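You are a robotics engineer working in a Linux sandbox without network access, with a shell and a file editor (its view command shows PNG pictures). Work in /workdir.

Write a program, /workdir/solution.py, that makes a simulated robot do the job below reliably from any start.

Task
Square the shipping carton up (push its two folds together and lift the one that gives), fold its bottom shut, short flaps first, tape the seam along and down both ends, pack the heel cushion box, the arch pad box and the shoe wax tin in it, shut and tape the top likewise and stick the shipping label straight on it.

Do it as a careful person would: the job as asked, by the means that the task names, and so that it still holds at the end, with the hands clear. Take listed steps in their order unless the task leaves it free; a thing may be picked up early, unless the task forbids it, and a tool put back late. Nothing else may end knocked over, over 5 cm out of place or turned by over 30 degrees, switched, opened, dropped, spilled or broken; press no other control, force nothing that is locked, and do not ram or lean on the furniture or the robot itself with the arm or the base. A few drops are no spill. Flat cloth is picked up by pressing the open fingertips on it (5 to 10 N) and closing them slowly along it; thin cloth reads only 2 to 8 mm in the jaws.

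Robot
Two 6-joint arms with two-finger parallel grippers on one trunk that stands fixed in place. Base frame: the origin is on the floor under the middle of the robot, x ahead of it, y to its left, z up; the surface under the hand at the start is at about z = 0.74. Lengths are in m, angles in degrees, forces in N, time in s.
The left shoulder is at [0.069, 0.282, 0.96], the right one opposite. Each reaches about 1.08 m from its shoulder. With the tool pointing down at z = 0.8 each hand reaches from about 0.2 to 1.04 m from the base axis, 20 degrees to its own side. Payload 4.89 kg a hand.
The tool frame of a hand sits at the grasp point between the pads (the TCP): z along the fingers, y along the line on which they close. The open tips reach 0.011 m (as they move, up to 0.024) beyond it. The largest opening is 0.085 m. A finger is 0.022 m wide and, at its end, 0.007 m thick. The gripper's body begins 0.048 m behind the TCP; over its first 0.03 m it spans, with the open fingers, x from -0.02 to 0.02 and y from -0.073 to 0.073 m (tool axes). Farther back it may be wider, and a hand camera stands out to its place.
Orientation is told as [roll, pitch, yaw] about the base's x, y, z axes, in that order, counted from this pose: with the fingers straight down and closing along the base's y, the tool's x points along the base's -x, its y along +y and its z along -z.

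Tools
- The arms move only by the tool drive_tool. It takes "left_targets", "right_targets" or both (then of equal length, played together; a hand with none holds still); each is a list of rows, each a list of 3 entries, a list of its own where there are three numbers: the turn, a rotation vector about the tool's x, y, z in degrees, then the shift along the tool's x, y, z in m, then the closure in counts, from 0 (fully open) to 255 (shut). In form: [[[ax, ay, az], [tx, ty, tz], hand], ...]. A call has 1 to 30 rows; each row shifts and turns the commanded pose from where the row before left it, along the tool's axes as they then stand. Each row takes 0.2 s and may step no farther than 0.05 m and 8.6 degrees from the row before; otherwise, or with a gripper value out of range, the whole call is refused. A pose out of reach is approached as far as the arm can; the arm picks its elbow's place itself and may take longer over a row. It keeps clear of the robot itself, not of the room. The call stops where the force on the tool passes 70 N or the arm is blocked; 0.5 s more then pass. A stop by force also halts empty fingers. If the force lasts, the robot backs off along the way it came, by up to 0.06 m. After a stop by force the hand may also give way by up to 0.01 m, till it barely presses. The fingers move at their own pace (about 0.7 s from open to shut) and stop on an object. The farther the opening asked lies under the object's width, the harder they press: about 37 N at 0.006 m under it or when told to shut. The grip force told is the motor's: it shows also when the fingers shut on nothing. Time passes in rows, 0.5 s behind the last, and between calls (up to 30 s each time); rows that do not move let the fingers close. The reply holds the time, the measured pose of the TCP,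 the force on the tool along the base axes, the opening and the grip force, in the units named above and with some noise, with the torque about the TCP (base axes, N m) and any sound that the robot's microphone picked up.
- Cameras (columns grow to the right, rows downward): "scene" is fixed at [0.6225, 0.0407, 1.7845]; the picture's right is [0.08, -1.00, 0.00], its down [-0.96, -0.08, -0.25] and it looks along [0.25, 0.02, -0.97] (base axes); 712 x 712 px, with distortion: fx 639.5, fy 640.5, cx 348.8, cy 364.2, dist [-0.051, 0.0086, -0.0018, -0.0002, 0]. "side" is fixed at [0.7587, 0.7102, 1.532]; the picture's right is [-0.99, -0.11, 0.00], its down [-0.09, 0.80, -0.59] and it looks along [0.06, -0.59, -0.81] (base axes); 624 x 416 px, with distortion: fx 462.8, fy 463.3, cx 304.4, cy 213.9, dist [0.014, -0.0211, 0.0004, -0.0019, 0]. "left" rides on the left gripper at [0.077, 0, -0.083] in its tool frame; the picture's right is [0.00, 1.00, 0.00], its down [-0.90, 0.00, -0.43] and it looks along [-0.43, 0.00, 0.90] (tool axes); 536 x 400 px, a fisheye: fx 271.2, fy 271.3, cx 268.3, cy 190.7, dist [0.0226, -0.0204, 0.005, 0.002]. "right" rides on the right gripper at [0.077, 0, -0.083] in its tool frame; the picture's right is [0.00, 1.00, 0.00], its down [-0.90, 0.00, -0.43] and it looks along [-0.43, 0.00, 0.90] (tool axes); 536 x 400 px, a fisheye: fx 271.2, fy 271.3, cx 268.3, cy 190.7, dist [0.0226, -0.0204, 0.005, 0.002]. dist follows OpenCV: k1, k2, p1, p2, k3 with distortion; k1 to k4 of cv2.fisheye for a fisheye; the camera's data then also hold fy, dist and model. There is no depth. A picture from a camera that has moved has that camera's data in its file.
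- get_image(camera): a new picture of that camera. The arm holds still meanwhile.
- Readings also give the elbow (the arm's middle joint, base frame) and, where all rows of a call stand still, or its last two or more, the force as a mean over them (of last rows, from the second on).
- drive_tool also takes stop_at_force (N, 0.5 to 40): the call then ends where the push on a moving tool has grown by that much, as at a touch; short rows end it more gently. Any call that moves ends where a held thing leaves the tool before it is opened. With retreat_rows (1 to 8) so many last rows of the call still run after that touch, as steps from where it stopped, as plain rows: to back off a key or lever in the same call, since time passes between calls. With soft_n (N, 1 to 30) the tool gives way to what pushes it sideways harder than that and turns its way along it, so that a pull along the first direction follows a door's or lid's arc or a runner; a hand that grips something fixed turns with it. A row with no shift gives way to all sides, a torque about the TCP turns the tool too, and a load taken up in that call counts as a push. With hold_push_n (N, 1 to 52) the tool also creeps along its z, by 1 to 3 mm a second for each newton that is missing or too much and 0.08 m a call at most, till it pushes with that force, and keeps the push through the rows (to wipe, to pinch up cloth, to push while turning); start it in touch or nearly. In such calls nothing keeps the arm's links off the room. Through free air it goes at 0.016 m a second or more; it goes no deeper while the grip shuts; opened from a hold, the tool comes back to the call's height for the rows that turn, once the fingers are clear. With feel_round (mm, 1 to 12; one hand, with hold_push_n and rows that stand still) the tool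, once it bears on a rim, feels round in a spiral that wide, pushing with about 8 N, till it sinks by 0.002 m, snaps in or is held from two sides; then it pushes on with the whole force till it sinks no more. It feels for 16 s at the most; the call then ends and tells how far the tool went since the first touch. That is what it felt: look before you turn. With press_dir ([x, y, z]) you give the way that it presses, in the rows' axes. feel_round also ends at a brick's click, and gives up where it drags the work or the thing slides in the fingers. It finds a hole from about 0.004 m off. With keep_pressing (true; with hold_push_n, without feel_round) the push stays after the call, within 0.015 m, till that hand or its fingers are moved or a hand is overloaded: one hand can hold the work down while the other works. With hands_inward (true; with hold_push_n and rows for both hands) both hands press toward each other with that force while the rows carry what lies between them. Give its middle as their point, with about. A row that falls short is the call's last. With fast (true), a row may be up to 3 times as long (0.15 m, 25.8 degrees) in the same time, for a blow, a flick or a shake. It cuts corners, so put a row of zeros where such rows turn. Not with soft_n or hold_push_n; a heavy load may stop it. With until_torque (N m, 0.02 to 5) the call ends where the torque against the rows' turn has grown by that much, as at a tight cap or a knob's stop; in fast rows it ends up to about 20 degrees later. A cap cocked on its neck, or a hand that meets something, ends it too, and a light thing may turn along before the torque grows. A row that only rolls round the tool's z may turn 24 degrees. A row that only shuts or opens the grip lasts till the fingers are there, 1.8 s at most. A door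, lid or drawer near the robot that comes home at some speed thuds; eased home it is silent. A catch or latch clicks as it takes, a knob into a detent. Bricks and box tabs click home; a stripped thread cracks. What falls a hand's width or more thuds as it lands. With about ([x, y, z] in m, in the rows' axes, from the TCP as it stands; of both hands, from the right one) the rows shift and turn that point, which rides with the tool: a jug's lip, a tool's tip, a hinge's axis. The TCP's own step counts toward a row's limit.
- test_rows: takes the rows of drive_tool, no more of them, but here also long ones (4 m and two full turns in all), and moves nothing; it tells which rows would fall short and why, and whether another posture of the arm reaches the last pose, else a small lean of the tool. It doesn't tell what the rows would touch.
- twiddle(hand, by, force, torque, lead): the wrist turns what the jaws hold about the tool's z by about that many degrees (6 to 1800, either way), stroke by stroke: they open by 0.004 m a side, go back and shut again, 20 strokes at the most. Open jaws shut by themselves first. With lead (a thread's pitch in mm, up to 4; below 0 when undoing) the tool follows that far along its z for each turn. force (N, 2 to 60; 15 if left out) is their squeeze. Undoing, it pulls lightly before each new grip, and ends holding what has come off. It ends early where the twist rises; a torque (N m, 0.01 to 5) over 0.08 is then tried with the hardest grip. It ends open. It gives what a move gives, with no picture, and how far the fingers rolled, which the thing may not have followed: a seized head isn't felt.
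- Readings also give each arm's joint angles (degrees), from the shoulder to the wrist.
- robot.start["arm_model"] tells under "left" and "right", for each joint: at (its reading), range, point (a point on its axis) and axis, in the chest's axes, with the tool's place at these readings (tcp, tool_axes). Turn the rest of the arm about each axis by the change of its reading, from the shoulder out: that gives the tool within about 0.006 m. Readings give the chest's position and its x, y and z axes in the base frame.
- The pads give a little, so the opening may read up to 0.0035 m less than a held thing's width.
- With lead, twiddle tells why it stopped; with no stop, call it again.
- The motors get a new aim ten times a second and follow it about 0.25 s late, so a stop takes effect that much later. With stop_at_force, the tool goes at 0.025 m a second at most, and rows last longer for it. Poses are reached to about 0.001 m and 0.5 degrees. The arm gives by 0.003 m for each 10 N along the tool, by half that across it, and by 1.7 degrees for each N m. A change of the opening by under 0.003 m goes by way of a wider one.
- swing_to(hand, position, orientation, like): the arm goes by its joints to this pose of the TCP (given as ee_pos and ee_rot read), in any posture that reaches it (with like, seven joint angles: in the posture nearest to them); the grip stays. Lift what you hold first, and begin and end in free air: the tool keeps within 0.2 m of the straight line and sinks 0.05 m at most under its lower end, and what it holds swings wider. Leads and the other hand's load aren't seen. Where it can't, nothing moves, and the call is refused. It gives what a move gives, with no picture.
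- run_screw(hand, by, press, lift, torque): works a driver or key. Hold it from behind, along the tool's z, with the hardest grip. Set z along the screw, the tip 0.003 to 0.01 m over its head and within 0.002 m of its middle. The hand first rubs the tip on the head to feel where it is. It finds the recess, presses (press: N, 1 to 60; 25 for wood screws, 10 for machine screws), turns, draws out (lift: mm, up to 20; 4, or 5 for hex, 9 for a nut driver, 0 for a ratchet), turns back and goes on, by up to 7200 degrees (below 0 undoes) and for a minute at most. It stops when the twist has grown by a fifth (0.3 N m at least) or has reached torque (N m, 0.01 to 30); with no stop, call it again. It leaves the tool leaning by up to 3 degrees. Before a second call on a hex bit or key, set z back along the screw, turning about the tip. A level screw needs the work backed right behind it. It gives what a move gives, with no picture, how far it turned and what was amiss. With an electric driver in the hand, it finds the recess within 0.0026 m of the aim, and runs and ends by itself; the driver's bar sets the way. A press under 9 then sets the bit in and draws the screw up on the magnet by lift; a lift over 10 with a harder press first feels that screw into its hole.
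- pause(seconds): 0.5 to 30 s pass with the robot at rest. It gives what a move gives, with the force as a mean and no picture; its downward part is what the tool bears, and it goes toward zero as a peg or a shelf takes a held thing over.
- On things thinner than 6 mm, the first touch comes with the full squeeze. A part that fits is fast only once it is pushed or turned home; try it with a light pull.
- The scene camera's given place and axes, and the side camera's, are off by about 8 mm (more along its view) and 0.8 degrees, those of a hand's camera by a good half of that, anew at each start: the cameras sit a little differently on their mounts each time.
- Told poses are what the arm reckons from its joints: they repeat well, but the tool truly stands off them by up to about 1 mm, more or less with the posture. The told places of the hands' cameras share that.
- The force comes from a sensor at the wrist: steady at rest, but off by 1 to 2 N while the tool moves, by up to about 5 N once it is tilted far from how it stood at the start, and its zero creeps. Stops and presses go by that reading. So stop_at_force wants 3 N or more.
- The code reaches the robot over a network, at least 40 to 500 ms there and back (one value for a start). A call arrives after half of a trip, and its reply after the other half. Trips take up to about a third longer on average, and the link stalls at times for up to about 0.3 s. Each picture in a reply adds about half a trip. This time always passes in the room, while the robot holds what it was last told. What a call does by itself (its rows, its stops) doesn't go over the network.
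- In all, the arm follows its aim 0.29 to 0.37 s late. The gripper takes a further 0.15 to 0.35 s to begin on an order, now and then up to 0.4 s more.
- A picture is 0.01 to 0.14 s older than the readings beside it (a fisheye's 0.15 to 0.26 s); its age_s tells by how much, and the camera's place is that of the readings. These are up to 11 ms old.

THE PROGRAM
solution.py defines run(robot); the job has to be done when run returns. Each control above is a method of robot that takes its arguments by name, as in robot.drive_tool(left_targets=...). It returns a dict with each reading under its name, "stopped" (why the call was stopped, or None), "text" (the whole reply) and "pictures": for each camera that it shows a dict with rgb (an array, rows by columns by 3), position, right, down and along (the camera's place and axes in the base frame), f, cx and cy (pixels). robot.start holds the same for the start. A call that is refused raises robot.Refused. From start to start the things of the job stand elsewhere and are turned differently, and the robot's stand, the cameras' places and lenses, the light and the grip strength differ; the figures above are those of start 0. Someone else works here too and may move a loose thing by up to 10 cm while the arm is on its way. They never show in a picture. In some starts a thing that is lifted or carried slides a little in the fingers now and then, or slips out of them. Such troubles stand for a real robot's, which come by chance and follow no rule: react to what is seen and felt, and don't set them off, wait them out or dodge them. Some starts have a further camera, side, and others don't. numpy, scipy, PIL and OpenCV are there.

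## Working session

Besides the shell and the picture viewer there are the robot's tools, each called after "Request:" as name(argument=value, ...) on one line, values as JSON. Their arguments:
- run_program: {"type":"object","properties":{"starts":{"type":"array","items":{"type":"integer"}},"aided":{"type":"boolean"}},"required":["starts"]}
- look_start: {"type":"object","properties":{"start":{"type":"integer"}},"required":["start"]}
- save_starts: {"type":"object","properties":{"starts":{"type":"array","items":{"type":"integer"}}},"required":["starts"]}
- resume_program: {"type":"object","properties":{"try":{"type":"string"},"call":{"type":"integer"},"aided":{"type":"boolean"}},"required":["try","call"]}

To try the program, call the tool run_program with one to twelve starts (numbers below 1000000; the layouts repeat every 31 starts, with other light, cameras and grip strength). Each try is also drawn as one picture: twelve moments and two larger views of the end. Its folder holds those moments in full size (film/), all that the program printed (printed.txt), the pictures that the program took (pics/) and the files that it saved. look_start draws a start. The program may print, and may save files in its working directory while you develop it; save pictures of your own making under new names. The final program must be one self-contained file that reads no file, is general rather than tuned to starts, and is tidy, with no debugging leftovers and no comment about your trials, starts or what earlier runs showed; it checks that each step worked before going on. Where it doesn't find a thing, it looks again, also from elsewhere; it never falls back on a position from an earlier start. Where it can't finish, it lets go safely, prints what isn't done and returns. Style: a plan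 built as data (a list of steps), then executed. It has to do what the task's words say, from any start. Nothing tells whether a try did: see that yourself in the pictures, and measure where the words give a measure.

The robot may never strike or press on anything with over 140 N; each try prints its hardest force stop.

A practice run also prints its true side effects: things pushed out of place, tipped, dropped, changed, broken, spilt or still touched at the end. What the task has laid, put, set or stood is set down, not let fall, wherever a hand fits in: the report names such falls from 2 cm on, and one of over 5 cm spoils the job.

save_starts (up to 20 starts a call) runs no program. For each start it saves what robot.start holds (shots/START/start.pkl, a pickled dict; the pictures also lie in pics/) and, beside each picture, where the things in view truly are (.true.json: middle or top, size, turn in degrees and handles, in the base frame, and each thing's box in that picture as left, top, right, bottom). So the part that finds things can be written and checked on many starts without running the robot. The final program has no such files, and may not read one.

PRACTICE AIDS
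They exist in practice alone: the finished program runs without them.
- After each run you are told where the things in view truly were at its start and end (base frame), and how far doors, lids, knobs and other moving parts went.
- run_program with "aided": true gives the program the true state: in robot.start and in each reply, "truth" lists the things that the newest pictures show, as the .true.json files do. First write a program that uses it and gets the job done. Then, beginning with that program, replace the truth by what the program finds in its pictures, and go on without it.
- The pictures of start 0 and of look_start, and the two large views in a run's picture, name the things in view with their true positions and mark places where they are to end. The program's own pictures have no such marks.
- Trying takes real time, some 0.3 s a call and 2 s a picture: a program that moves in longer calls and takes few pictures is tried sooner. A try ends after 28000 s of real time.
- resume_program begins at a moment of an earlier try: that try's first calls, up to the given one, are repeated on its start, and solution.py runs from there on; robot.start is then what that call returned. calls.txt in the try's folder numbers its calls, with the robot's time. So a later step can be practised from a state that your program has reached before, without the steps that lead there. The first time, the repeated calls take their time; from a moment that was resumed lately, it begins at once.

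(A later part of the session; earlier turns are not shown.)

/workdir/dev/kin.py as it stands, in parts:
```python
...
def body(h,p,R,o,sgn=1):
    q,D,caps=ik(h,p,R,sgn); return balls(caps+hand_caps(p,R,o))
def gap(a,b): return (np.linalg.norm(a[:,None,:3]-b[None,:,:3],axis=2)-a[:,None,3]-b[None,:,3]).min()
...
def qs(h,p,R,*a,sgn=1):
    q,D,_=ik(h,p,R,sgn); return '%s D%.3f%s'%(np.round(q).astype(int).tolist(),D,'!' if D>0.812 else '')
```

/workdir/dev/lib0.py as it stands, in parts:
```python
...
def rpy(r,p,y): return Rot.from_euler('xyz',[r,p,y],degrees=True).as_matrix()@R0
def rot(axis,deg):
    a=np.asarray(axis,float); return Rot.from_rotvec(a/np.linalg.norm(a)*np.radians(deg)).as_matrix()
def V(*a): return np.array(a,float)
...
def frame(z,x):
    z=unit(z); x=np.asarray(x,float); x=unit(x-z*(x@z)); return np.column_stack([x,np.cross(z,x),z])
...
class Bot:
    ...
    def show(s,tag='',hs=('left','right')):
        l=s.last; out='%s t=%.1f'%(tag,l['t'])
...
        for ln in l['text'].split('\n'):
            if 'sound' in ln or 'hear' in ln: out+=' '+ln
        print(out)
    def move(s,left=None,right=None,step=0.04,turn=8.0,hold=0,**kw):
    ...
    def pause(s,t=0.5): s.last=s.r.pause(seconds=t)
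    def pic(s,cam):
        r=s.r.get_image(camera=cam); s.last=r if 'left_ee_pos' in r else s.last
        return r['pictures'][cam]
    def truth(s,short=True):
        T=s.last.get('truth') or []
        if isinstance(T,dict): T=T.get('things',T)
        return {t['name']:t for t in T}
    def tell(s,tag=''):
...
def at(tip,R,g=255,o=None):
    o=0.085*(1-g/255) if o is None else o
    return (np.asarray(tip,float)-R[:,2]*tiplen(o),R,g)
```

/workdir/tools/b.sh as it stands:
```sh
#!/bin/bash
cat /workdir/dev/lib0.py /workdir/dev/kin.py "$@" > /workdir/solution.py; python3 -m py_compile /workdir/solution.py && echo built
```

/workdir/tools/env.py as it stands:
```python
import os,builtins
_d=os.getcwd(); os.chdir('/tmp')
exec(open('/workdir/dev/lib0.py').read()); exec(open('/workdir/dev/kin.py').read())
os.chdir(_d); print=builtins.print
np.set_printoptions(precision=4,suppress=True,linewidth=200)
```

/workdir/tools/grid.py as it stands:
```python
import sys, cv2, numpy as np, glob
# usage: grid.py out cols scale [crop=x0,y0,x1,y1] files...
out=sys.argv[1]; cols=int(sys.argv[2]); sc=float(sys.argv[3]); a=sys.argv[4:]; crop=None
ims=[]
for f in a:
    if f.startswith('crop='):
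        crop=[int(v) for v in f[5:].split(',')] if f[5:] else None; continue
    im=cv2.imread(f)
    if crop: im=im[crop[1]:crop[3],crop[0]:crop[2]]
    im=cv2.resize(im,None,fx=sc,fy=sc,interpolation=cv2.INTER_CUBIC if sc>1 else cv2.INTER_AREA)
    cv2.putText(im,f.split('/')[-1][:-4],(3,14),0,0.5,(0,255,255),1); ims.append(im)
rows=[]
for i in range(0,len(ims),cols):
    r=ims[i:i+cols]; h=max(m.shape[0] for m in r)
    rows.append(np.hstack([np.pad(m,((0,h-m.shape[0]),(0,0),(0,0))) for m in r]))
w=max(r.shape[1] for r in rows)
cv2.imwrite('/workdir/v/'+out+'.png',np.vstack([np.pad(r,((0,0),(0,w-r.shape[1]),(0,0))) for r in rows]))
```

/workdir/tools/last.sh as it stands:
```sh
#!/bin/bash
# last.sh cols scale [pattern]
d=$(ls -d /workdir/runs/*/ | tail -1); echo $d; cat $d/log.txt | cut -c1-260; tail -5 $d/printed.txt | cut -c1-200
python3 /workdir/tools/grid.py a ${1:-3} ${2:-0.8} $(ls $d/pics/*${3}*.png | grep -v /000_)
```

Request:
resume_program(try="007_start2", call=16, aided=true)

```text
start 2: the program ran to its end; ended at 72 s after 22 calls; force stops 0; side effects: none; picture: runs/009_start2/film.png
truly, at the start (base frame, m): shipping carton middle [0.788, 0.07, 0.742], turned -90.0 degrees; heel cushion box middle [0.853, 0.449, 0.767], turned -171.0 degrees; shipping carton inside top [0.743, 0.07, 0.833], turned -90.0 degrees; arch pad box middle [0.865, 0.37, 0.764], turned -171.0 degrees; shoe wax tin middle [0.877, 0.292, 0.761], turned -171.0 degrees; shipping label middle [0.709, -0.34, 0.815], turned -90.0 degrees; shipping carton back bottom flap middle [0.692, -0.11, 0.752], turned to 0.0 degrees (shut 90.0, open 0.0); shipping carton right bottom flap middle [0.696, -0.13, 0.745], turned to -0.0 degrees (shut 90.0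, open 0.0); shipping carton back wall middle [0.788, -0.11, 0.752], turned to 178.0 degrees (shut 90.0, open 0.0); shipping carton right wall middle [0.788, -0.13, 0.745], turned to 2.0 degrees (shut 90.0, open 0.0); label feeder middle [0.723, -0.34, 0.777], turned -90.0 degrees; shipping carton back top flap middle [0.884, -0.11, 0.752], turned to 0.0 degrees (shut 90.0, open 0.0); shipping carton right top flap middle [0.88, -0.13, 0.745], turned to -0.0 degrees (shut 90.0, open 0.0); shipping carton front bottom flap middle [0.692, 0.07, 0.742], turned to 0.0 degrees (shut 90.0, open 0.0); shipping carton left bottom flap middle [0.696, 0.09, 0.749], turned to 0.0 degrees (shut 90.0, open 0.0); shipping carton left wall middle [0.788, 0.09, 0.749], turned to 2.0 degrees (shut 90.0, open 0.0)
truly, at the end (base frame, m): shipping carton middle [0.725, 0.06, 0.742], turned -90.0 degrees; heel cushion box middle [0.853, 0.449, 0.767], turned -171.0 degrees; shipping carton inside top [0.68, 0.059, 0.833], turned -90.0 degrees; arch pad box middle [0.865, 0.37, 0.764], turned -171.0 degrees; shoe wax tin middle [0.877, 0.292, 0.761], turned -171.0 degrees; shipping label middle [0.709, -0.34, 0.815], turned -90.0 degrees; shipping carton back wall middle [0.726, -0.092, 0.842], turned to 147.5 degrees (shut 90.0, open 0.0); shipping carton right wall middle [0.726, -0.127, 0.791], turned to 32.5 degrees (shut 90.0, open 0.0); shipping carton back top flap middle [0.822, -0.092, 0.842], turned to -0.0 degrees (shut 90.0, open 0.0); shipping carton back bottom flap middle [0.629, -0.092, 0.842], turned to -0.0 degrees (shut 90.0, open 0.0); shipping carton right top flap middle [0.818, -0.127, 0.79], turned to -0.0 degrees (shut 90.0, open 0.0); shipping carton right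 bottom flap middle [0.633, -0.128, 0.79], turned to -0.0 degrees (shut 90.0, open 0.0); shipping carton left bottom flap middle [0.632, 0.094, 0.794], turned to -0.0 degrees (shut 90.0, open 0.0); shipping carton left wall middle [0.725, 0.095, 0.794], turned to 32.5 degrees (shut 90.0, open 0.0); label feeder middle [0.723, -0.34, 0.777], turned -90.0 degrees; shipping carton front bottom flap middle [0.629, 0.059, 0.742], turned to 0.1 degrees (shut 90.0, open 0.0)
truly, parts that move: shipping carton back bottom flap turns from 90 (shut) to 0 (open) degrees: 0 at the start, 0 to 0 on the way, -0 at the end; shipping carton right bottom flap turns from 90 (shut) to 0 (open) degrees: -0 at the start, -0 to -0 on the way, -0 at the end; shipping carton back wall turns from 90 (shut) to 0 (open) degrees: 178 at the start, 74.9 to 178 on the way, 147.5 at the end; shipping carton right wall turns from 90 (shut) to 0 (open) degrees: 2 at the start, 2 to 105.1 on the way, 32.5 at the end; shipping carton back top flap turns from 90 (shut) to 0 (open) degrees: 0 at the start, 0 to 0 on the way, -0 at the end; shipping carton right top flap turns from 90 (shut) to 0 (open) degrees: -0 at the start, -0 to -0 on the way, -0 at the end; shipping carton front bottom flap turns from 90 (shut) to 0 (open) degrees: 0 at the start, 0 to 0.1 on the way, 0.1 at the end; shipping carton left bottom flap turns from 90 (shut) to 0 (open) degrees: 0 at the start, 0 to 0 on the way, -0 at the end
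```

```bash
cd /workdir; tools/last.sh 3 0.8
```

```text
/workdir/runs/009_start2/
18 t=22.8 |l 788.7 206.2 761.7 F-0.2 25.7 0.8 o52.4 |r 788.6 -208.8 812.9 F0.8 -23.0 4.1 o52.4
  T  bw=162 carton[0.789, 0.085, 0.742] y-90.0 t0 lw=18
25 t=24.3 |l 788.6 204.7 761.6 F0.0 20.8 0.6 o52.4 |r 788.2 -202.7 833.8 F0.1 -18.5 5.3 o52.4
  T  bw=155 carton[0.788, 0.084, 0.742] y-90.0 t0 lw=25
35 t=26.0 |l 788.4 203.3 761.6 F-0.2 17.2 0.2 o52.4 |r 788.4 -187.1 863.2 F-2.0 -14.7 5.9 o52.4
  T  bw=145 carton[0.788, 0.082, 0.742] y-90.0 t0 lw=35
50 t=28.5 |l 767.9 176.5 761.2 F0.4 12.3 -1.2 o52.4 |r 768.2 -178.3 899.0 F0.1 -9.6 7.2 o52.4
  T  bw=128 carton[0.768, 0.054, 0.742] y-90.0 t0 lw=52
65 t=30.2 |l 748.9 148.6 763.5 F0.8 7.9 1.8 o52.4 |r 747.9 -162.8 921.5 F-0.2 -6.9 -0.1 o52.1
  T  bw=111 carton[0.749, 0.023, 0.743] y-90.0 t1 lw=69
78 t=31.9 |l 728.1 124.6 761.7 F-0.7 9.8 -0.6 o52.4 |r 727.7 -149.2 935.1 F1.2 -10.6 0.2 o52.1
  T  bw=75 carton[0.729, -0.079, 0.748] y-90.0 t2 lw=105
L t=34.4 |l 628.3 244.9 899.9 F-1.0 0.0 0.1 o52.4 |r 727.2 -146.0 935.3 F0.4 -2.1 -0.9 o52.1
  T  bw=110 carton[0.725, 0.031, 0.742] y-90.0 t0 lw=70 rw=70
90 t=36.0 |l 628.4 245.1 899.8 F-0.4 -0.3 0.7 o52.4 |r 727.5 -109.2 938.1 F0.6 -0.4 0.6 o52.1
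  T  bw=148 carton[0.725, 0.06, 0.742] y-90.0 t0 lw=32 rw=32
rel t=38.7 |l 628.5 244.9 899.9 F-0.7 0.1 0.4 o52.4 |r 727.4 -239.0 884.2 F0.1 0.1 0.7 o52.1
  T  bw=148 carton[0.725, 0.06, 0.742] y-90.0 t0 lw=32 rw=32
  T  bw=148 carton[0.725, 0.06, 0.742] y-90.0 t0 lw=32 rw=32
  T  bw=148 carton[0.725, 0.06, 0.742] y-90.0 t0 lw=32 rw=32
105 t=45.9 |l 628.4 245.1 899.8 F-0.3 0.6 1.0 o52.4 |r 727.6 -61.9 933.5 F0.3 -0.5 -0.1 o52.1
  T  bw=148 carton[0.725, 0.06, 0.742] y-90.0 t0 lw=32 rw=32
rel t=48.6 |l 628.4 244.9 899.9 F-0.4 0.4 0.8 o52.4 |r 727.7 -202.5 913.6 F1.0 -0.2 -0.4 o52.1
  T  bw=148 carton[0.725, 0.06, 0.742] y-90.0 t0 lw=32 rw=32
  T  bw=148 carton[0.725, 0.06, 0.742] y-90.0 t0 lw=32 rw=32
  T  bw=148 carton[0.725, 0.06, 0.742] y-90.0 t0 lw=32 rw=32
120 t=55.8 |l 628.4 245.1 899.8 F-0.5 0.2 -0.2 o52.4 |r 727.5 -19.0 916.4 F-0.4 -0.3 -0.3 o52.1
  T  bw=148 carton[0.725, 0.06, 0.742] y-90.0 t0 ftf=1 lw=32 rw=32
rel t=58.7 |l 628.5 244.8 899.9 F-0.5 -0.1 0.4 o52.4 |r 727.8 -159.5 933.1 F0.2 0.1 -0.5 o52.1
  T  bw=148 carton[0.725, 0.06, 0.742] y-90.0 t0 lw=32 rw=32
  T  bw=148 carton[0.725, 0.06, 0.742] y-90.0 t0 lw=32 rw=32
  T  bw=148 carton[0.725, 0.06, 0.742] y-90.0 t0 lw=32 rw=32
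```

View /workdir/v/a.png

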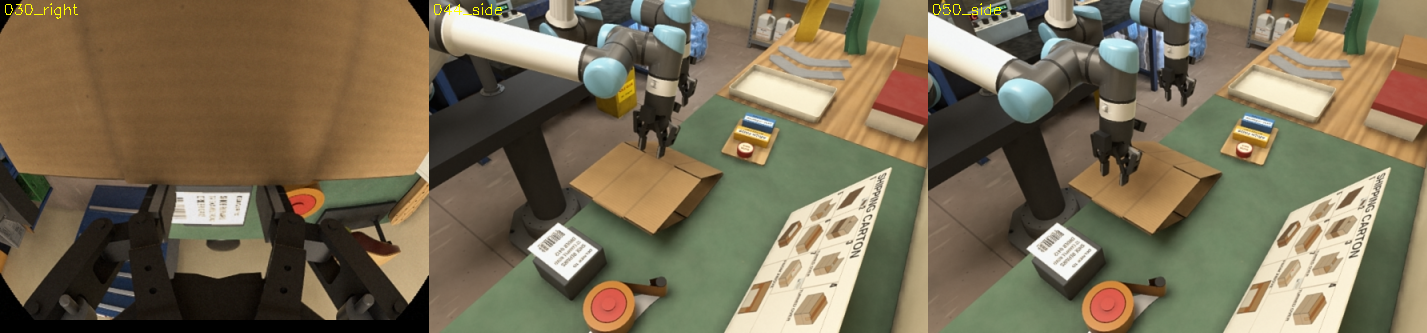

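```bash
cd /workdir; tail -3 runs/009_start2/calls.txt; cat > dev/e2.py <<'EOF'
def run(robot):
    b=Bot(robot,{'left':100,'right':100})
    RR=lambda a,p=0: rot(X,a)@rot(Y,p)@rpy(0,0,-90)
    B=V(0.725,-0.050,0.743)
    def pose(th,r=0.16):
        t=np.radians(th); u=V(0,-np.cos(t),np.sin(t)); n=V(0,-np.sin(t),-np.cos(t)); R=RR(0,-15)
        if th<90: tip=B+u*0.18-Y*0.014-Z*(0.18-r)
        else: tip=B+u*r+n*0.003-Y*0.011
        return at(tip,R,255)
    RL=rpy(0,-55,0)
    b.move(left=[at(V(0.55,0.2,0.85),RL),at(V(0.56,0.07,0.79),RL),at(V(0.618,0.07,0.765),RL)],right=[at(V(0.725,-0.235,0.93),RR(0,-15)),at(V(0.725,-0.235,0.82),RR(0,-15))]); b.show()
    b.move(left=(b.p['left']-Z*0.02,None),stop_at_force=4); b.show('pin')
    b.move(left=(b.p['left']-Z*0.004,None)); b.show('pin'); b.tell()
    cur=32
    for top in (90,110,130,145,160):
        b.move(right=[pose(t) for t in list(range(cur,top,10))+[top]],step=0.04,hold=2); b.show(top); b.tell()
        if top in(90,145): b.pic('side')
        b.move(right=[pose(t) for t in list(range(top-10,35,-10))+[32]],step=0.04,hold=2); b.show('rel'); b.tell()
    b.pause(10); b.tell(); b.pic('side')
EOF
tools/b.sh dev/e2.py; cat > /tmp/t.py <<'EOF'
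exec(open('/workdir/tools/env.py').read())
RR=lambda a,p=0: rot(X,a)@rot(Y,p)@rpy(0,0,-90)
L=at(V(0.618,0.07,0.75),rpy(0,-55,0)); print(qs('left',*L))
for th in(90,130,160):
    t=np.radians(th); P=at(V(0.725,-0.06-0.16*np.cos(t),0.743+0.16*np.sin(t)),RR(0,-15))
    print(qs('right',*P),gap(body('left',*L[:2],0),body('right',*P[:2],0)))
EOF
python3 /tmp/t.py
```

```text
36 61.3 s pause
37 72.0 s pause
38 72.2 s get_image
built
[30, 54, 117, 222, 114, 18] D0.429
[20, 34, 83, 131, 95, 109] D0.612 0.18955273627093477
[28, 43, 72, 129, 97, 117] D0.660 0.13199106526367388
[31, 52, 67, 132, 98, 120] D0.680 0.0874195707675081
```

Request:
resume_program(try="009_start2", call=36, aided=true)

```text
start 2: the program ran to its end; ended at 113 s after 17 calls; force stops 1, the hardest at 91 N; side effects: order carton front bottom is still touched; picture: runs/010_start2/film.png
truly, at the start (base frame, m): shipping carton middle [0.788, 0.07, 0.742], turned -90.0 degrees; heel cushion box middle [0.853, 0.449, 0.767], turned -171.0 degrees; shipping carton inside top [0.743, 0.07, 0.833], turned -90.0 degrees; arch pad box middle [0.865, 0.37, 0.764], turned -171.0 degrees; shoe wax tin middle [0.877, 0.292, 0.761], turned -171.0 degrees; shipping label middle [0.709, -0.34, 0.815], turned -90.0 degrees; shipping carton back bottom flap middle [0.692, -0.11, 0.752], turned to 0.0 degrees (shut 90.0, open 0.0); shipping carton right bottom flap middle [0.696, -0.13, 0.745], turned to -0.0 degrees (shut 90.0, open 0.0); shipping carton back wall middle [0.788, -0.11, 0.752], turned to 178.0 degrees (shut 90.0, open 0.0); shipping carton right wall middle [0.788, -0.13, 0.745], turned to 2.0 degrees (shut 90.0, open 0.0); label feeder middle [0.723, -0.34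, 0.777], turned -90.0 degrees; shipping carton back top flap middle [0.884, -0.11, 0.752], turned to 0.0 degrees (shut 90.0, open 0.0); shipping carton right top flap middle [0.88, -0.13, 0.745], turned to -0.0 degrees (shut 90.0, open 0.0); shipping carton front bottom flap middle [0.692, 0.07, 0.742], turned to 0.0 degrees (shut 90.0, open 0.0); shipping carton left bottom flap middle [0.696, 0.09, 0.749], turned to 0.0 degrees (shut 90.0, open 0.0); shipping carton left wall middle [0.788, 0.09, 0.749], turned to 2.0 degrees (shut 90.0, open 0.0)
truly, at the end (base frame, m): shipping carton middle [0.736, 0.098, 0.742], turned -81.0 degrees; heel cushion box middle [0.853, 0.449, 0.767], turned -171.0 degrees; arch pad box middle [0.865, 0.37, 0.764], turned -171.0 degrees; shoe wax tin middle [0.877, 0.292, 0.761], turned -171.0 degrees; shipping label middle [0.709, -0.34, 0.815], turned -90.0 degrees; shipping carton front bottom flap middle [0.641, 0.083, 0.742], turned to -0.0 degrees (shut 90.0, open 0.0); shipping carton left bottom flap middle [0.628, 0.187, 0.834], turned to -0.0 degrees (shut 90.0, open 0.0); label feeder middle [0.723, -0.34, 0.777], turned -90.0 degrees; shipping carton right bottom flap middle [0.664, -0.034, 0.833], turned to -0.0 degrees (shut 90.0, open 0.0); shipping carton back bottom flap middle [0.643, 0.069, 0.925], turned to -0.0 degrees (shut 90.0, open 0.0); shipping carton left wall middle [0.719, 0.201, 0.834], turned to 85.5 degrees (shut 90.0, open 0.0); shipping carton right wall middle [0.755, -0.019, 0.833], turned to 85.5 degrees (shut 90.0, open 0.0); shipping carton back wall middle [0.738, 0.084, 0.925], turned to 94.5 degrees (shut 90.0, open 0.0); shipping carton front top flap middle [0.831, 0.113, 0.743],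 turned to 1.0 degrees (shut 90.0, open 0.0); red tape gun middle [0.888, -0.405, 0.769], turned 90.0 degrees; shipping carton right top flap middle [0.846, -0.005, 0.833], turned to -0.0 degrees (shut 90.0, open 0.0)
truly, parts that move: shipping carton back bottom flap turns from 90 (shut) to 0 (open) degrees: 0 at the start, 0 to 0 on the way, -0 at the end; shipping carton right bottom flap turns from 90 (shut) to 0 (open) degrees: -0 at the start, -0 to -0 on the way, -0 at the end; shipping carton back wall turns from 90 (shut) to 0 (open) degrees: 178 at the start, 44.9 to 178 on the way, 94.5 at the end; shipping carton right wall turns from 90 (shut) to 0 (open) degrees: 2 at the start, 2 to 135.1 on the way, 85.5 at the end; shipping carton back top flap turns from 90 (shut) to 0 (open) degrees: 0 at the start, 0 to 0 on the way, -0 at the end; shipping carton right top flap turns from 90 (shut) to 0 (open) degrees: -0 at the start, -0 to -0 on the way, -0 at the end; shipping carton front bottom flap turns from 90 (shut) to 0 (open) degrees: 0 at the start, 0 to 0.1 on the way, -0 at the end; shipping carton left bottom flap turns from 90 (shut) to 0 (open) degrees: 0 at the start, 0 to 0 on the way, -0 at the end
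```

```bash
cd /workdir; tools/last.sh 3 0.8
```

```text
/workdir/runs/010_start2/
 t=66.0 |l 598.2 69.8 778.8 F1.5 -2.0 1.8 o0.0 |r 719.0 -234.9 843.2 F0.2 0.3 -0.3 o0.0
pin t=67.7 |l 598.3 70.1 765.9 F3.0 -1.7 3.1 o0.0 |r 719.0 -234.9 843.3 F0.0 0.1 -0.5 o0.0 STOP stopped in row 1 (left hand): the force on the tool changed by as much
pin t=68.7 |l 598.1 70.2 765.5 F2.1 -1.0 11.2 o0.0 |r 718.8 -234.9 843.5 F0.1 -0.3 -0.6 o0.0
  T  bw=148 carton[0.727, 0.06, 0.742] y-90.0 t0 ftf=1 lw=32
90 t=71.4 |l 598.1 70.3 765.5 F2.0 -0.4 11.1 o0.0 |r 719.9 -63.4 925.6 F0.5 -1.5 -0.6 o0.0
  T  bw=90 carton[0.727, 0.06, 0.742] y-90.0 t0 ftf=1 lw=90
rel t=74.1 |l 598.1 70.3 765.5 F2.3 -1.5 11.5 o0.0 |r 718.7 -216.3 841.6 F-0.4 -0.2 0.0 o0.0
  T  bw=147 carton[0.727, 0.06, 0.742] y-90.0 t0 lw=33 rw=33
110 t=77.2 |l 598.1 70.3 765.5 F2.1 -1.4 10.9 o0.0 |r 720.0 -8.6 916.9 F0.3 -1.5 -0.9 o0.0
  T  bw=70 carton[0.727, 0.06, 0.742] y-90.0 t0 ftf=1 lw=110 rw=110
rel t=80.1 |l 598.1 70.3 765.5 F2.4 -1.5 10.5 o0.0 |r 718.8 -216.8 841.8 F0.1 1.0 0.2 o0.0
  T  bw=141 carton[0.727, 0.06, 0.742] y-90.0 t0 lw=39 rw=39
130 t=83.5 |l 598.1 70.3 765.5 F2.2 -1.6 10.5 o0.0 |r 720.0 39.9 889.9 F-1.0 -1.3 0.1 o0.0
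  T  bw=49 carton[0.727, 0.06, 0.742] y-90.0 t0 ftf=1 lw=131 rw=131
rel t=86.8 |l 598.1 70.2 765.5 F2.1 -1.8 11.2 o0.0 |r 718.7 -216.7 842.0 F1.0 -0.6 -0.9 o0.0
  T  bw=120 carton[0.727, 0.06, 0.742] y-90.0 t0 lw=60 rw=60
SHORT right [0.719 0.068 0.86 ] [0.7241 0.0629 0.88  ] []
145 t=90.7 |l 598.3 71.0 765.6 F3.8 2.0 9.9 o0.0 |r 724.1 62.9 880.0 F0.7 -22.3 35.9 o0.0
  T  bw=45 carton[0.73, 0.074, 0.742] y-86.0 t0 ftf=1 lw=135 rw=135
SHORT right [ 0.719 -0.217  0.841] [ 0.716  -0.2112  0.82  ] []
rel t=94.6 |l 598.4 71.0 765.6 F2.5 1.6 11.3 o0.0 |r 716.0 -211.2 820.0 F0.2 -0.3 -0.4 o0.0
  T  bw=102 carton[0.73, 0.075, 0.742] y-86.0 t0 ftf=1 lw=78 rw=78
160 t=98.3 |l 598.5 71.1 766.0 F0.2 -2.5 5.4 o0.0 |r 724.2 77.5 873.2 F-1.6 -3.1 9.3 o0.0 STOP stopped in row 16 (right hand): the force on the tool passed its limit
  T  bw=45 carton[0.736, 0.098, 0.742] y-81.0 t0 ftf=1 lw=135 rw=135
rel t=102.2 |l 598.7 71.1 765.8 F2.1 -2.0 4.6 o0.0 |r 720.1 -217.7 840.3 F0.0 0.2 0.9 o0.0
  T  bw=94 carton[0.736, 0.098, 0.742] y-81.0 t0 ftf=1 lw=86 rw=86
  T  bw=94 carton[0.736, 0.098, 0.742] y-81.0 t0 ftf=1 lw=86 rw=86
```

View /workdir/v/a.png

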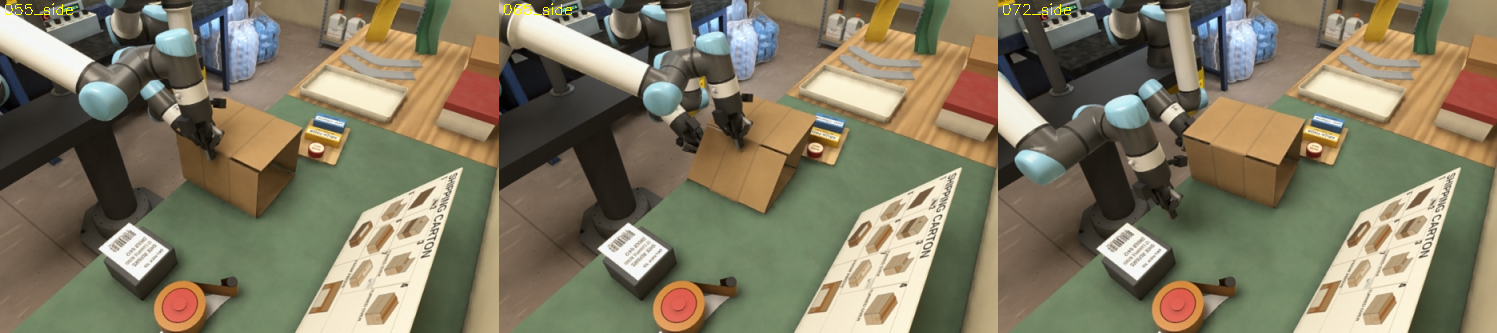

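```bash
cd /workdir; tail -2 runs/010_start2/calls.txt; cat > dev/ops.py <<'EOF'

HS=(('left',1),('right',-1))
def G(o): return int(round(255*(1-o/0.085)))
def squeeze_pose(side,out,kap=30,pitch=10,o=0.05,back=0.0):
    """tip pose in the carton frame (x far, y left, z up), hand ahead-pointing"""
    d=V(np.cos(np.radians(pitch)),0,-np.sin(np.radians(pitch))); k=np.radians(kap)
    R=frame(d*np.cos(k)-side*Y*np.sin(k),side*Y)
    tip=side*Y*(0.1135+out)+R[:,0]*0.011-d*back
    return at(tip,R,G(o))
def place(c,Q,pose): return (c+Q@pose[0],Q@pose[1],pose[2])
def flap_pose(c,Q,n,half,top,ang,r,tilt,lean=0,out=0.0,g=255,flip=1):
    """c: centre on table; n: outward normal of wall; hinge at half, height top; ang: fold angle; lean about n"""
    a=np.radians(ang); u=Z*np.cos(a)-n*np.sin(a); m=n*np.cos(a)+Z*np.sin(a)
    P=c+n*half+Z*top+u*r+m*(0.0035+out)
    t=np.radians(tilt); R=frame(-Z*np.cos(t)-n*np.sin(t),n*flip)
    if lean: R=rot(Y,-lean)@R
    corners=np.array([R@V(x,y,0) for x in(-.011,.011) for y in(-.007,.007)])
    return at(P-m*(corners@m).min(),R,g)
EOF
cat > dev/e3.py <<'EOF'
def run(robot):
    b=Bot(robot,{'left':255,'right':255})
    c=V(0.737,0.091,0.8335); Q=rot(Z,9.3)
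    b.move(left=[(b.p['left']+V(-0.02,0,0.015),None),(V(0.50,0.10,0.83),None),(V(0.50,0.28,0.90),None)],right=[(V(0.70,-0.22,0.92),None),(V(0.62,-0.2,0.95),rpy(0,-30,0)),(V(0.58,-0.15,0.92),rpy(0,-50,30))])
    P=lambda c,Q,out,back=0: {h:place(c,Q,squeeze_pose(s,out,back=back)) for h,s in HS}
    b.move(**P(c+Z*0.04,Q,0.03,0.15)); b.show('pre')
    b.move(**P(c,Q,0.02)); b.show('at'); print(b.last['left_joint angles'],b.last['right_joint angles'])
    b.move(**P(c,Q,-0.005),step=0.01); b.show('sq'); b.tell(); b.pic('side')
    W={'left':[],'right':[]}
    for f in np.linspace(0,1,10):
        a=np.radians(90*f); cc=c*(1-f)+V(0.74,0.03,0)*f; cc[2]=0.74+0.141*np.sin(a)+0.0935*np.cos(a)+0.015
        for h,p in P(cc,rot(Z,9.3*(1-f))@rot(Y,90*f),-0.005).items(): W[h].append(p)
    b.move(**W,turn=5); b.show('up'); b.tell()
    c=V(0.74,0.03,0.881); Q=rot(Y,90)
    b.move(**P(c,Q,-0.005),step=0.005); b.show('down'); b.tell()
    b.move(**P(c,Q,0.025),step=0.01); b.show('rel'); b.tell(); b.pic('side'); print(b.truth())
    c=V(0.74,0.03,0.74); top=0.141+0.047
    FP=lambda ang,r=0.06,out=0: {h:flap_pose(c,np.eye(3),s*Y,0.11,top,ang,r,22,lean=15,out=out) for h,s in HS}
    seq=lambda L: {h:[p[h] for p in L] for h,s in HS}
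    b.move(**FP(0,out=0.025)); b.show()
    cur=0
    for ang,t in((90,0),(90,8),(115,0),(115,8)):
        b.move(**seq([FP(a) for a in np.linspace(cur,ang,8)])); b.show(ang); b.tell()
        if t: b.pause(t); b.tell()
        if ang==115 and t: b.pic('side')
        b.move(**seq([FP(a) for a in np.linspace(ang,10,8)])); b.tell('rel'); cur=10
    b.pic('side'); b.tell()
EOF
tools/b.sh dev/ops.py dev/e3.py; cat > /tmp/t.py <<'EOF'
exec(open('/workdir/tools/env.py').read()); exec(open('/workdir/dev/ops.py').read())
P=lambda c,Q,out,back=0: {h:place(c,Q,squeeze_pose(s,out,back=back)) for h,s in HS}
def rep(t,d): print(t,qs('left',*d['left']),qs('right',*d['right']),'gap %.3f'%gap(body('left',*d['left'][:2],0.03),body('right',*d['right'][:2],0.03)))
c=V(0.737,0.091,0.8335); Q=rot(Z,9.3)
rep('pre',P(c+Z*.04,Q,0.03,0.15)); rep('at',P(c,Q,0)); rep('end',P(V(0.74,0.03,0.895),rot(Y,90),0))
c=V(0.74,0.03,0.74); top=0.188
FP=lambda ang,r=0.06,out=0: {h:flap_pose(c,np.eye(3),s*Y,0.11,top,ang,r,22,lean=15,out=out) for h,s in HS}
for a in(0,60,90,115): rep(a,FP(a))
EOF
python3 /tmp/t.py
```

```text
52 112.9 s pause
53 113.0 s get_image
built
pre [-6, 52, 142, 274, 64, -89] D0.269 [6, 50, 125, 255, 57, -91] D0.379 gap 0.287
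at [-3, 61, 115, 257, 66, -89] D0.440 [10, 65, 96, 240, 61, -90] D0.549 gap 0.227
end [0, 38, 76, 105, 60, -90] D0.643 [5, 40, 74, 107, 59, -84] D0.655 gap 0.227
0 [3, 23, 90, 129, 69, -87] D0.579 [8, 26, 86, 130, 70, -81] D0.596 gap 0.230
60 [9, 27, 88, 133, 70, -81] D0.588 [14, 30, 84, 134, 72, -76] D0.610 gap 0.105
90 [10, 29, 89, 137, 71, -80] D0.583 [15, 33, 84, 137, 72, -75] D0.606 gap 0.083
115 [10, 31, 90, 140, 71, -80] D0.576 [15, 34, 86, 140, 72, -75] D0.600 gap 0.083
```

```bash
cd /workdir; ls; ls dev tools runs; cat dev/lib0.py; cat dev/kin.py; cat dev/ops.py; cat dev/e3.py
```

```text
__pycache__
dev
pics
runs
shots
solution.py
start0
tools
v
dev:
e1.py
e2.py
e3.py
kin.py
lib0.py
ops.py

runs:
003_start2
004_start2
005_start2
006_start2
007_start2
008_start2
009_start2
010_start2

tools:
b.sh
cam.py
env.py
grid.py
last.sh
mont.py
tab.py
import numpy as np, cv2, json, time
from scipy.spatial.transform import Rotation as Rot
_log=open('log.txt','w')
def print(*a): _log.write(' '.join(str(v) for v in a)+'\n'); _log.flush()
R0=np.diag([-1.,1.,-1.])
def rpy(r,p,y): return Rot.from_euler('xyz',[r,p,y],degrees=True).as_matrix()@R0
def rot(axis,deg):
    a=np.asarray(axis,float); return Rot.from_rotvec(a/np.linalg.norm(a)*np.radians(deg)).as_matrix()
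def V(*a): return np.array(a,float)
def unit(v): v=np.asarray(v,float); return v/np.linalg.norm(v)
def frame(z,x):
    z=unit(z); x=np.asarray(x,float); x=unit(x-z*(x@z)); return np.column_stack([x,np.cross(z,x),z])
X,Y,Z=np.eye(3)
class Bot:
    watch=('shipping carton',)
    def __init__(s,robot,grips=None):
        s.r=robot; s.last=robot.start; s.p={}; s.R={}; s.g={}; s.n=0
        for h in('left','right'):
            s.sync(h); s.g[h]=int(np.clip(round((0.085-s.last[h+'_opening'])/0.085*255),0,255))
        if grips: s.g.update(grips)
    def meas(s,h): return np.array(s.last[h+'_ee_pos']),rpy(*s.last[h+'_ee_rot'])
    def sync(s,h): s.p[h],s.R[h]=s.meas(h)
    def F(s,h): return np.array(s.last[h+'_contact_force'])
    def show(s,tag='',hs=('left','right')):
        l=s.last; out='%s t=%.1f'%(tag,l['t'])
        for h in hs: out+=' |%s %s F%s o%.1f'%(h[0],' '.join('%.1f'%(v*1000) for v in l[h+'_ee_pos']),' '.join('%.1f'%v for v in l[h+'_contact_force']),l[h+'_opening']*1000)
        if l.get('stopped'): out+=' STOP '+str(l['stopped'])[:70]
        for ln in l['text'].split('\n'):
            if 'sound' in ln or 'hear' in ln: out+=' '+ln
        print(out)
    def move(s,left=None,right=None,step=0.04,turn=8.0,hold=0,**kw):
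        W={h:w for h,w in(('left',left),('right',right)) if w is not None}
        W={h:([w] if isinstance(w,tuple) else list(w)) for h,w in W.items()}
        n=max(len(w) for w in W.values())
        cur={h:(s.p[h],s.R[h],s.g[h]) for h in W}
        path={h:[] for h in W}
        for i in range(n):
            tg={};k=1
            for h,w in W.items():
                t=w[i] if i<len(w) else (None,None)
                t=tuple(t)+(None,)*(3-len(t))
                t=tuple(c if v is None else v for c,v in zip(cur[h],t)); tg[h]=t
                d=np.linalg.norm(t[0]-cur[h][0]); a=np.degrees(Rot.from_matrix(cur[h][1].T@t[1]).magnitude())
                k=max(k,int(np.ceil(d/step-1e-6)),int(np.ceil(a/turn-1e-6)))
            for h in W:
                p0,Ra,g0=cur[h]; p1,Rb,g1=tg[h]; rv=Rot.from_matrix(Ra.T@Rb).as_rotvec()
                for j in range(1,k+1): path[h].append((p0+(p1-p0)*j/k,Ra@Rot.from_rotvec(rv*j/k).as_matrix(),g1))
                cur[h]=tg[h]
        for h in W: path[h]+=[path[h][-1]]*hold
        N=len(next(iter(path.values())))
        for a in range(0,N,30):
            args={}
            for h in W:
                rows=[];p,R=s.p[h],s.R[h]
                for q,Q,g in path[h][a:a+30]:
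                    rows.append([[round(float(v),4) for v in np.degrees(Rot.from_matrix(R.T@Q).as_rotvec())],[round(float(v),6) for v in R.T@(q-p)],int(g)]); p,R=q,Q
                args[h+'_targets']=rows; s.p[h],s.R[h],s.g[h]=p,R,g
            s.last=s.r.drive_tool(**args,**kw)
            if s.last['stopped'] or any(k in kw for k in('soft_n','hold_push_n')):
                for h in W: s.sync(h)
                if s.last['stopped']: return False
            for h in W:
                p,R=s.meas(h)
                if np.linalg.norm(p-s.p[h])>0.02 or Rot.from_matrix(R.T@s.R[h]).magnitude()>0.1:
                    print('SHORT',h,s.p[h].round(3),p,[l for l in s.last['text'].split('\n') if not l.startswith(('left_','right_','chest','t:','right joints','left joints'))]); s.sync(h); return False
        return True
    def grip(s,**g):
        return s.move(**{h:(None,None,v) for h,v in g.items()})
    def swing(s,h,p,R,like=None):
        e=Rot.from_matrix(R@R0).as_euler('xyz',degrees=True)
        kw={} if like is None else {'like':[float(v) for v in like]}
        s.last=s.r.swing_to(hand=h,position=[float(v) for v in p],orientation=[float(v) for v in e],**kw); s.sync(h)
    def pause(s,t=0.5): s.last=s.r.pause(seconds=t)
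    def pic(s,cam):
        r=s.r.get_image(camera=cam); s.last=r if 'left_ee_pos' in r else s.last
        return r['pictures'][cam]
    def truth(s,short=True):
        T=s.last.get('truth') or []
        if isinstance(T,dict): T=T.get('things',T)
        return {t['name']:t for t in T}
    def tell(s,tag=''):
        o=[]
        for n,t in s.truth().items():
            m=n.replace('shipping ','').replace('carton ','')
            if 'now' in t and abs(t['now'])<0.6: pass
            elif 'now' in t: o.append('%s=%.0f'%(''.join(w[0] for w in m.split()),t['now']))
            elif n in s.watch: o.append('%s%s y%s t%s'%(m,t['centre'],t.get('yaw'),t.get('tilt')))
        print('  T',tag,' '.join(sorted(o)))

def tiplen(o): return 0.024-0.057*(1-np.sqrt(1-((o/2-0.005)/0.057)**2))
def at(tip,R,g=255,o=None):
    o=0.085*(1-g/255) if o is None else o
    return (np.asarray(tip,float)-R[:,2]*tiplen(o),R,g)

MIR=np.diag([1.,-1.,1.])
def ik(h,p,R,sgn=1):
    """joint angles (deg, 6), stretch (m), points; None if impossible"""
    p=np.asarray(p,float); x,z=R[:,0],R[:,2]
    if h=='left': p,x,z=MIR@p,MIR@x,MIR@z
    S=V(0.06,-0.42,0.96); W=p-0.242*z; d=W-S; r=np.hypot(d[0],d[1])
    if r<0.135: return None
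    q1=np.arctan2(d[1],d[0])-np.arcsin(0.134/r); a=V(np.cos(q1),np.sin(q1),0); n=V(-np.sin(q1),np.cos(q1),0)
    q5=sgn*np.arccos(np.clip(z@n,-1,1)); e=-np.cross(n,z)/(np.sin(q5)+1e-12)
    W1=W-0.1*e-0.134*n; u,v=(W1-S)@a,(W1-S)[2]; D=np.hypot(u,v)
    q3=np.arccos(np.clip((D*D-0.425**2-0.392**2)/(2*0.425*0.392),-1,1))
    q2=np.arctan2(u,v)-np.arctan2(0.392*np.sin(q3),0.425+0.392*np.cos(q3))
    q4=np.degrees(q2+q3-np.arctan2(e@a,e[2]))+90; q4=(q4+76)%360-76
    q6=np.arctan2(np.cross(-e,x)@z,-e@x)
    E=S+0.425*(np.sin(q2)*a+np.cos(q2)*Z)
    caps=[(S+0.138*n,E+0.138*n,0.058),(E+0.138*n,E-0.02*n,0.058),(E+0.007*n,W1+0.007*n,0.042),(W1-0.02*n,W1+0.134*n,0.042),(W1+0.134*n-0.02*e,W,0.042),(W-0.02*z,W+0.11*z,0.042)]
    if h=='left': caps=[(MIR@A,MIR@B,r) for A,B,r in caps]
    return np.array([np.degrees(q1),np.degrees(q2),np.degrees(q3),q4,np.degrees(q5),np.degrees(q6)]),D,caps
def hand_caps(p,R,o):
    t=tiplen(o); k=o/0.085; C=[]
    P=lambda x,y,z: p+R@V(x,y,z)
    C.append((P(0,0,-0.14),P(0,0,-0.105),0.0385))
    for s in(-1,1):
        for x in(-0.007,0.007):
            C.append((P(x,s*(o/2+0.0035),t-0.004),P(x,s*(o/2+0.0035),t-0.04),0.004))
        for x in(-0.008,0.008):
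            f=P(x,s*(o/2+0.0257),t-0.051); c=P(x,s*(0.0552+0.007*k),-0.0635-0.024*k**1.5)
            C+=[(P(x,s*(o/2+0.007),t-0.035),f,0.006),(f,c,0.007)]
        for x in(-0.014,0.014): C.append((P(x,s*(o/2+0.0077),t-0.0445),P(x,s*0.0132,-0.0775),0.006))
    C.append((P(0,-0.02,-0.082),P(0,0.02,-0.082),0.02))
    C+=[(P(0.077,0,-0.083)-R@V(-0.43,0,0.9)*0.017,)*2+(0.024,),(P(0.03,0,-0.125),P(0.08,0,-0.115),0.01)]
    return C
def balls(caps):
    out=[]
    for A,B,r in caps:
        n=max(2,int(np.linalg.norm(B-A)/max(r*0.7,0.005))+1)
        out.append(np.c_[np.linspace(A,B,n),np.full(n,r)])
    return np.vstack(out)
def body(h,p,R,o,sgn=1):
    q,D,caps=ik(h,p,R,sgn); return balls(caps+hand_caps(p,R,o))
def gap(a,b): return (np.linalg.norm(a[:,None,:3]-b[None,:,:3],axis=2)-a[:,None,3]-b[None,:,3]).min()
def gapbox(a,c,R,size):
    d=np.abs((a[:,:3]-c)@R)-np.asarray(size)/2
    return (np.linalg.norm(np.maximum(d,0),axis=1)+np.minimum(d.max(1),0)-a[:,3]).min()
def qs(h,p,R,*a,sgn=1):
    q,D,_=ik(h,p,R,sgn); return '%s D%.3f%s'%(np.round(q).astype(int).tolist(),D,'!' if D>0.812 else '')

HS=(('left',1),('right',-1))
def G(o): return int(round(255*(1-o/0.085)))
def squeeze_pose(side,out,kap=30,pitch=10,o=0.05,back=0.0):
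    """tip pose in the carton frame (x far, y left, z up), hand ahead-pointing"""
    d=V(np.cos(np.radians(pitch)),0,-np.sin(np.radians(pitch))); k=np.radians(kap)
    R=frame(d*np.cos(k)-side*Y*np.sin(k),side*Y)
    tip=side*Y*(0.1135+out)+R[:,0]*0.011-d*back
    return at(tip,R,G(o))
def place(c,Q,pose): return (c+Q@pose[0],Q@pose[1],pose[2])
def flap_pose(c,Q,n,half,top,ang,r,tilt,lean=0,out=0.0,g=255,flip=1):
    """c: centre on table; n: outward normal of wall; hinge at half, height top; ang: fold angle; lean about n"""
    a=np.radians(ang); u=Z*np.cos(a)-n*np.sin(a); m=n*np.cos(a)+Z*np.sin(a)
    P=c+n*half+Z*top+u*r+m*(0.0035+out)
    t=np.radians(tilt); R=frame(-Z*np.cos(t)-n*np.sin(t),n*flip)
    if lean: R=rot(Y,-lean)@R
    corners=np.array([R@V(x,y,0) for x in(-.011,.011) for y in(-.007,.007)])
    return at(P-m*(corners@m).min(),R,g)
def run(robot):
    b=Bot(robot,{'left':255,'right':255})
    c=V(0.737,0.091,0.8335); Q=rot(Z,9.3)
    b.move(left=[(b.p['left']+V(-0.02,0,0.015),None),(V(0.50,0.10,0.83),None),(V(0.50,0.28,0.90),None)],right=[(V(0.70,-0.22,0.92),None),(V(0.62,-0.2,0.95),rpy(0,-30,0)),(V(0.58,-0.15,0.92),rpy(0,-50,30))])
    P=lambda c,Q,out,back=0: {h:place(c,Q,squeeze_pose(s,out,back=back)) for h,s in HS}
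    b.move(**P(c+Z*0.04,Q,0.03,0.15)); b.show('pre')
    b.move(**P(c,Q,0.02)); b.show('at'); print(b.last['left_joint angles'],b.last['right_joint angles'])
    b.move(**P(c,Q,-0.005),step=0.01); b.show('sq'); b.tell(); b.pic('side')
    W={'left':[],'right':[]}
    for f in np.linspace(0,1,10):
        a=np.radians(90*f); cc=c*(1-f)+V(0.74,0.03,0)*f; cc[2]=0.74+0.141*np.sin(a)+0.0935*np.cos(a)+0.015
        for h,p in P(cc,rot(Z,9.3*(1-f))@rot(Y,90*f),-0.005).items(): W[h].append(p)
    b.move(**W,turn=5); b.show('up'); b.tell()
    c=V(0.74,0.03,0.881); Q=rot(Y,90)
    b.move(**P(c,Q,-0.005),step=0.005); b.show('down'); b.tell()
    b.move(**P(c,Q,0.025),step=0.01); b.show('rel'); b.tell(); b.pic('side'); print(b.truth())
    c=V(0.74,0.03,0.74); top=0.141+0.047
    FP=lambda ang,r=0.06,out=0: {h:flap_pose(c,np.eye(3),s*Y,0.11,top,ang,r,22,lean=15,out=out) for h,s in HS}
    seq=lambda L: {h:[p[h] for p in L] for h,s in HS}
    b.move(**FP(0,out=0.025)); b.show()
    cur=0
    for ang,t in((90,0),(90,8),(115,0),(115,8)):
        b.move(**seq([FP(a) for a in np.linspace(cur,ang,8)])); b.show(ang); b.tell()
        if t: b.pause(t); b.tell()
        if ang==115 and t: b.pic('side')
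        b.move(**seq([FP(a) for a in np.linspace(ang,10,8)])); b.tell('rel'); cur=10
    b.pic('side'); b.tell()
```

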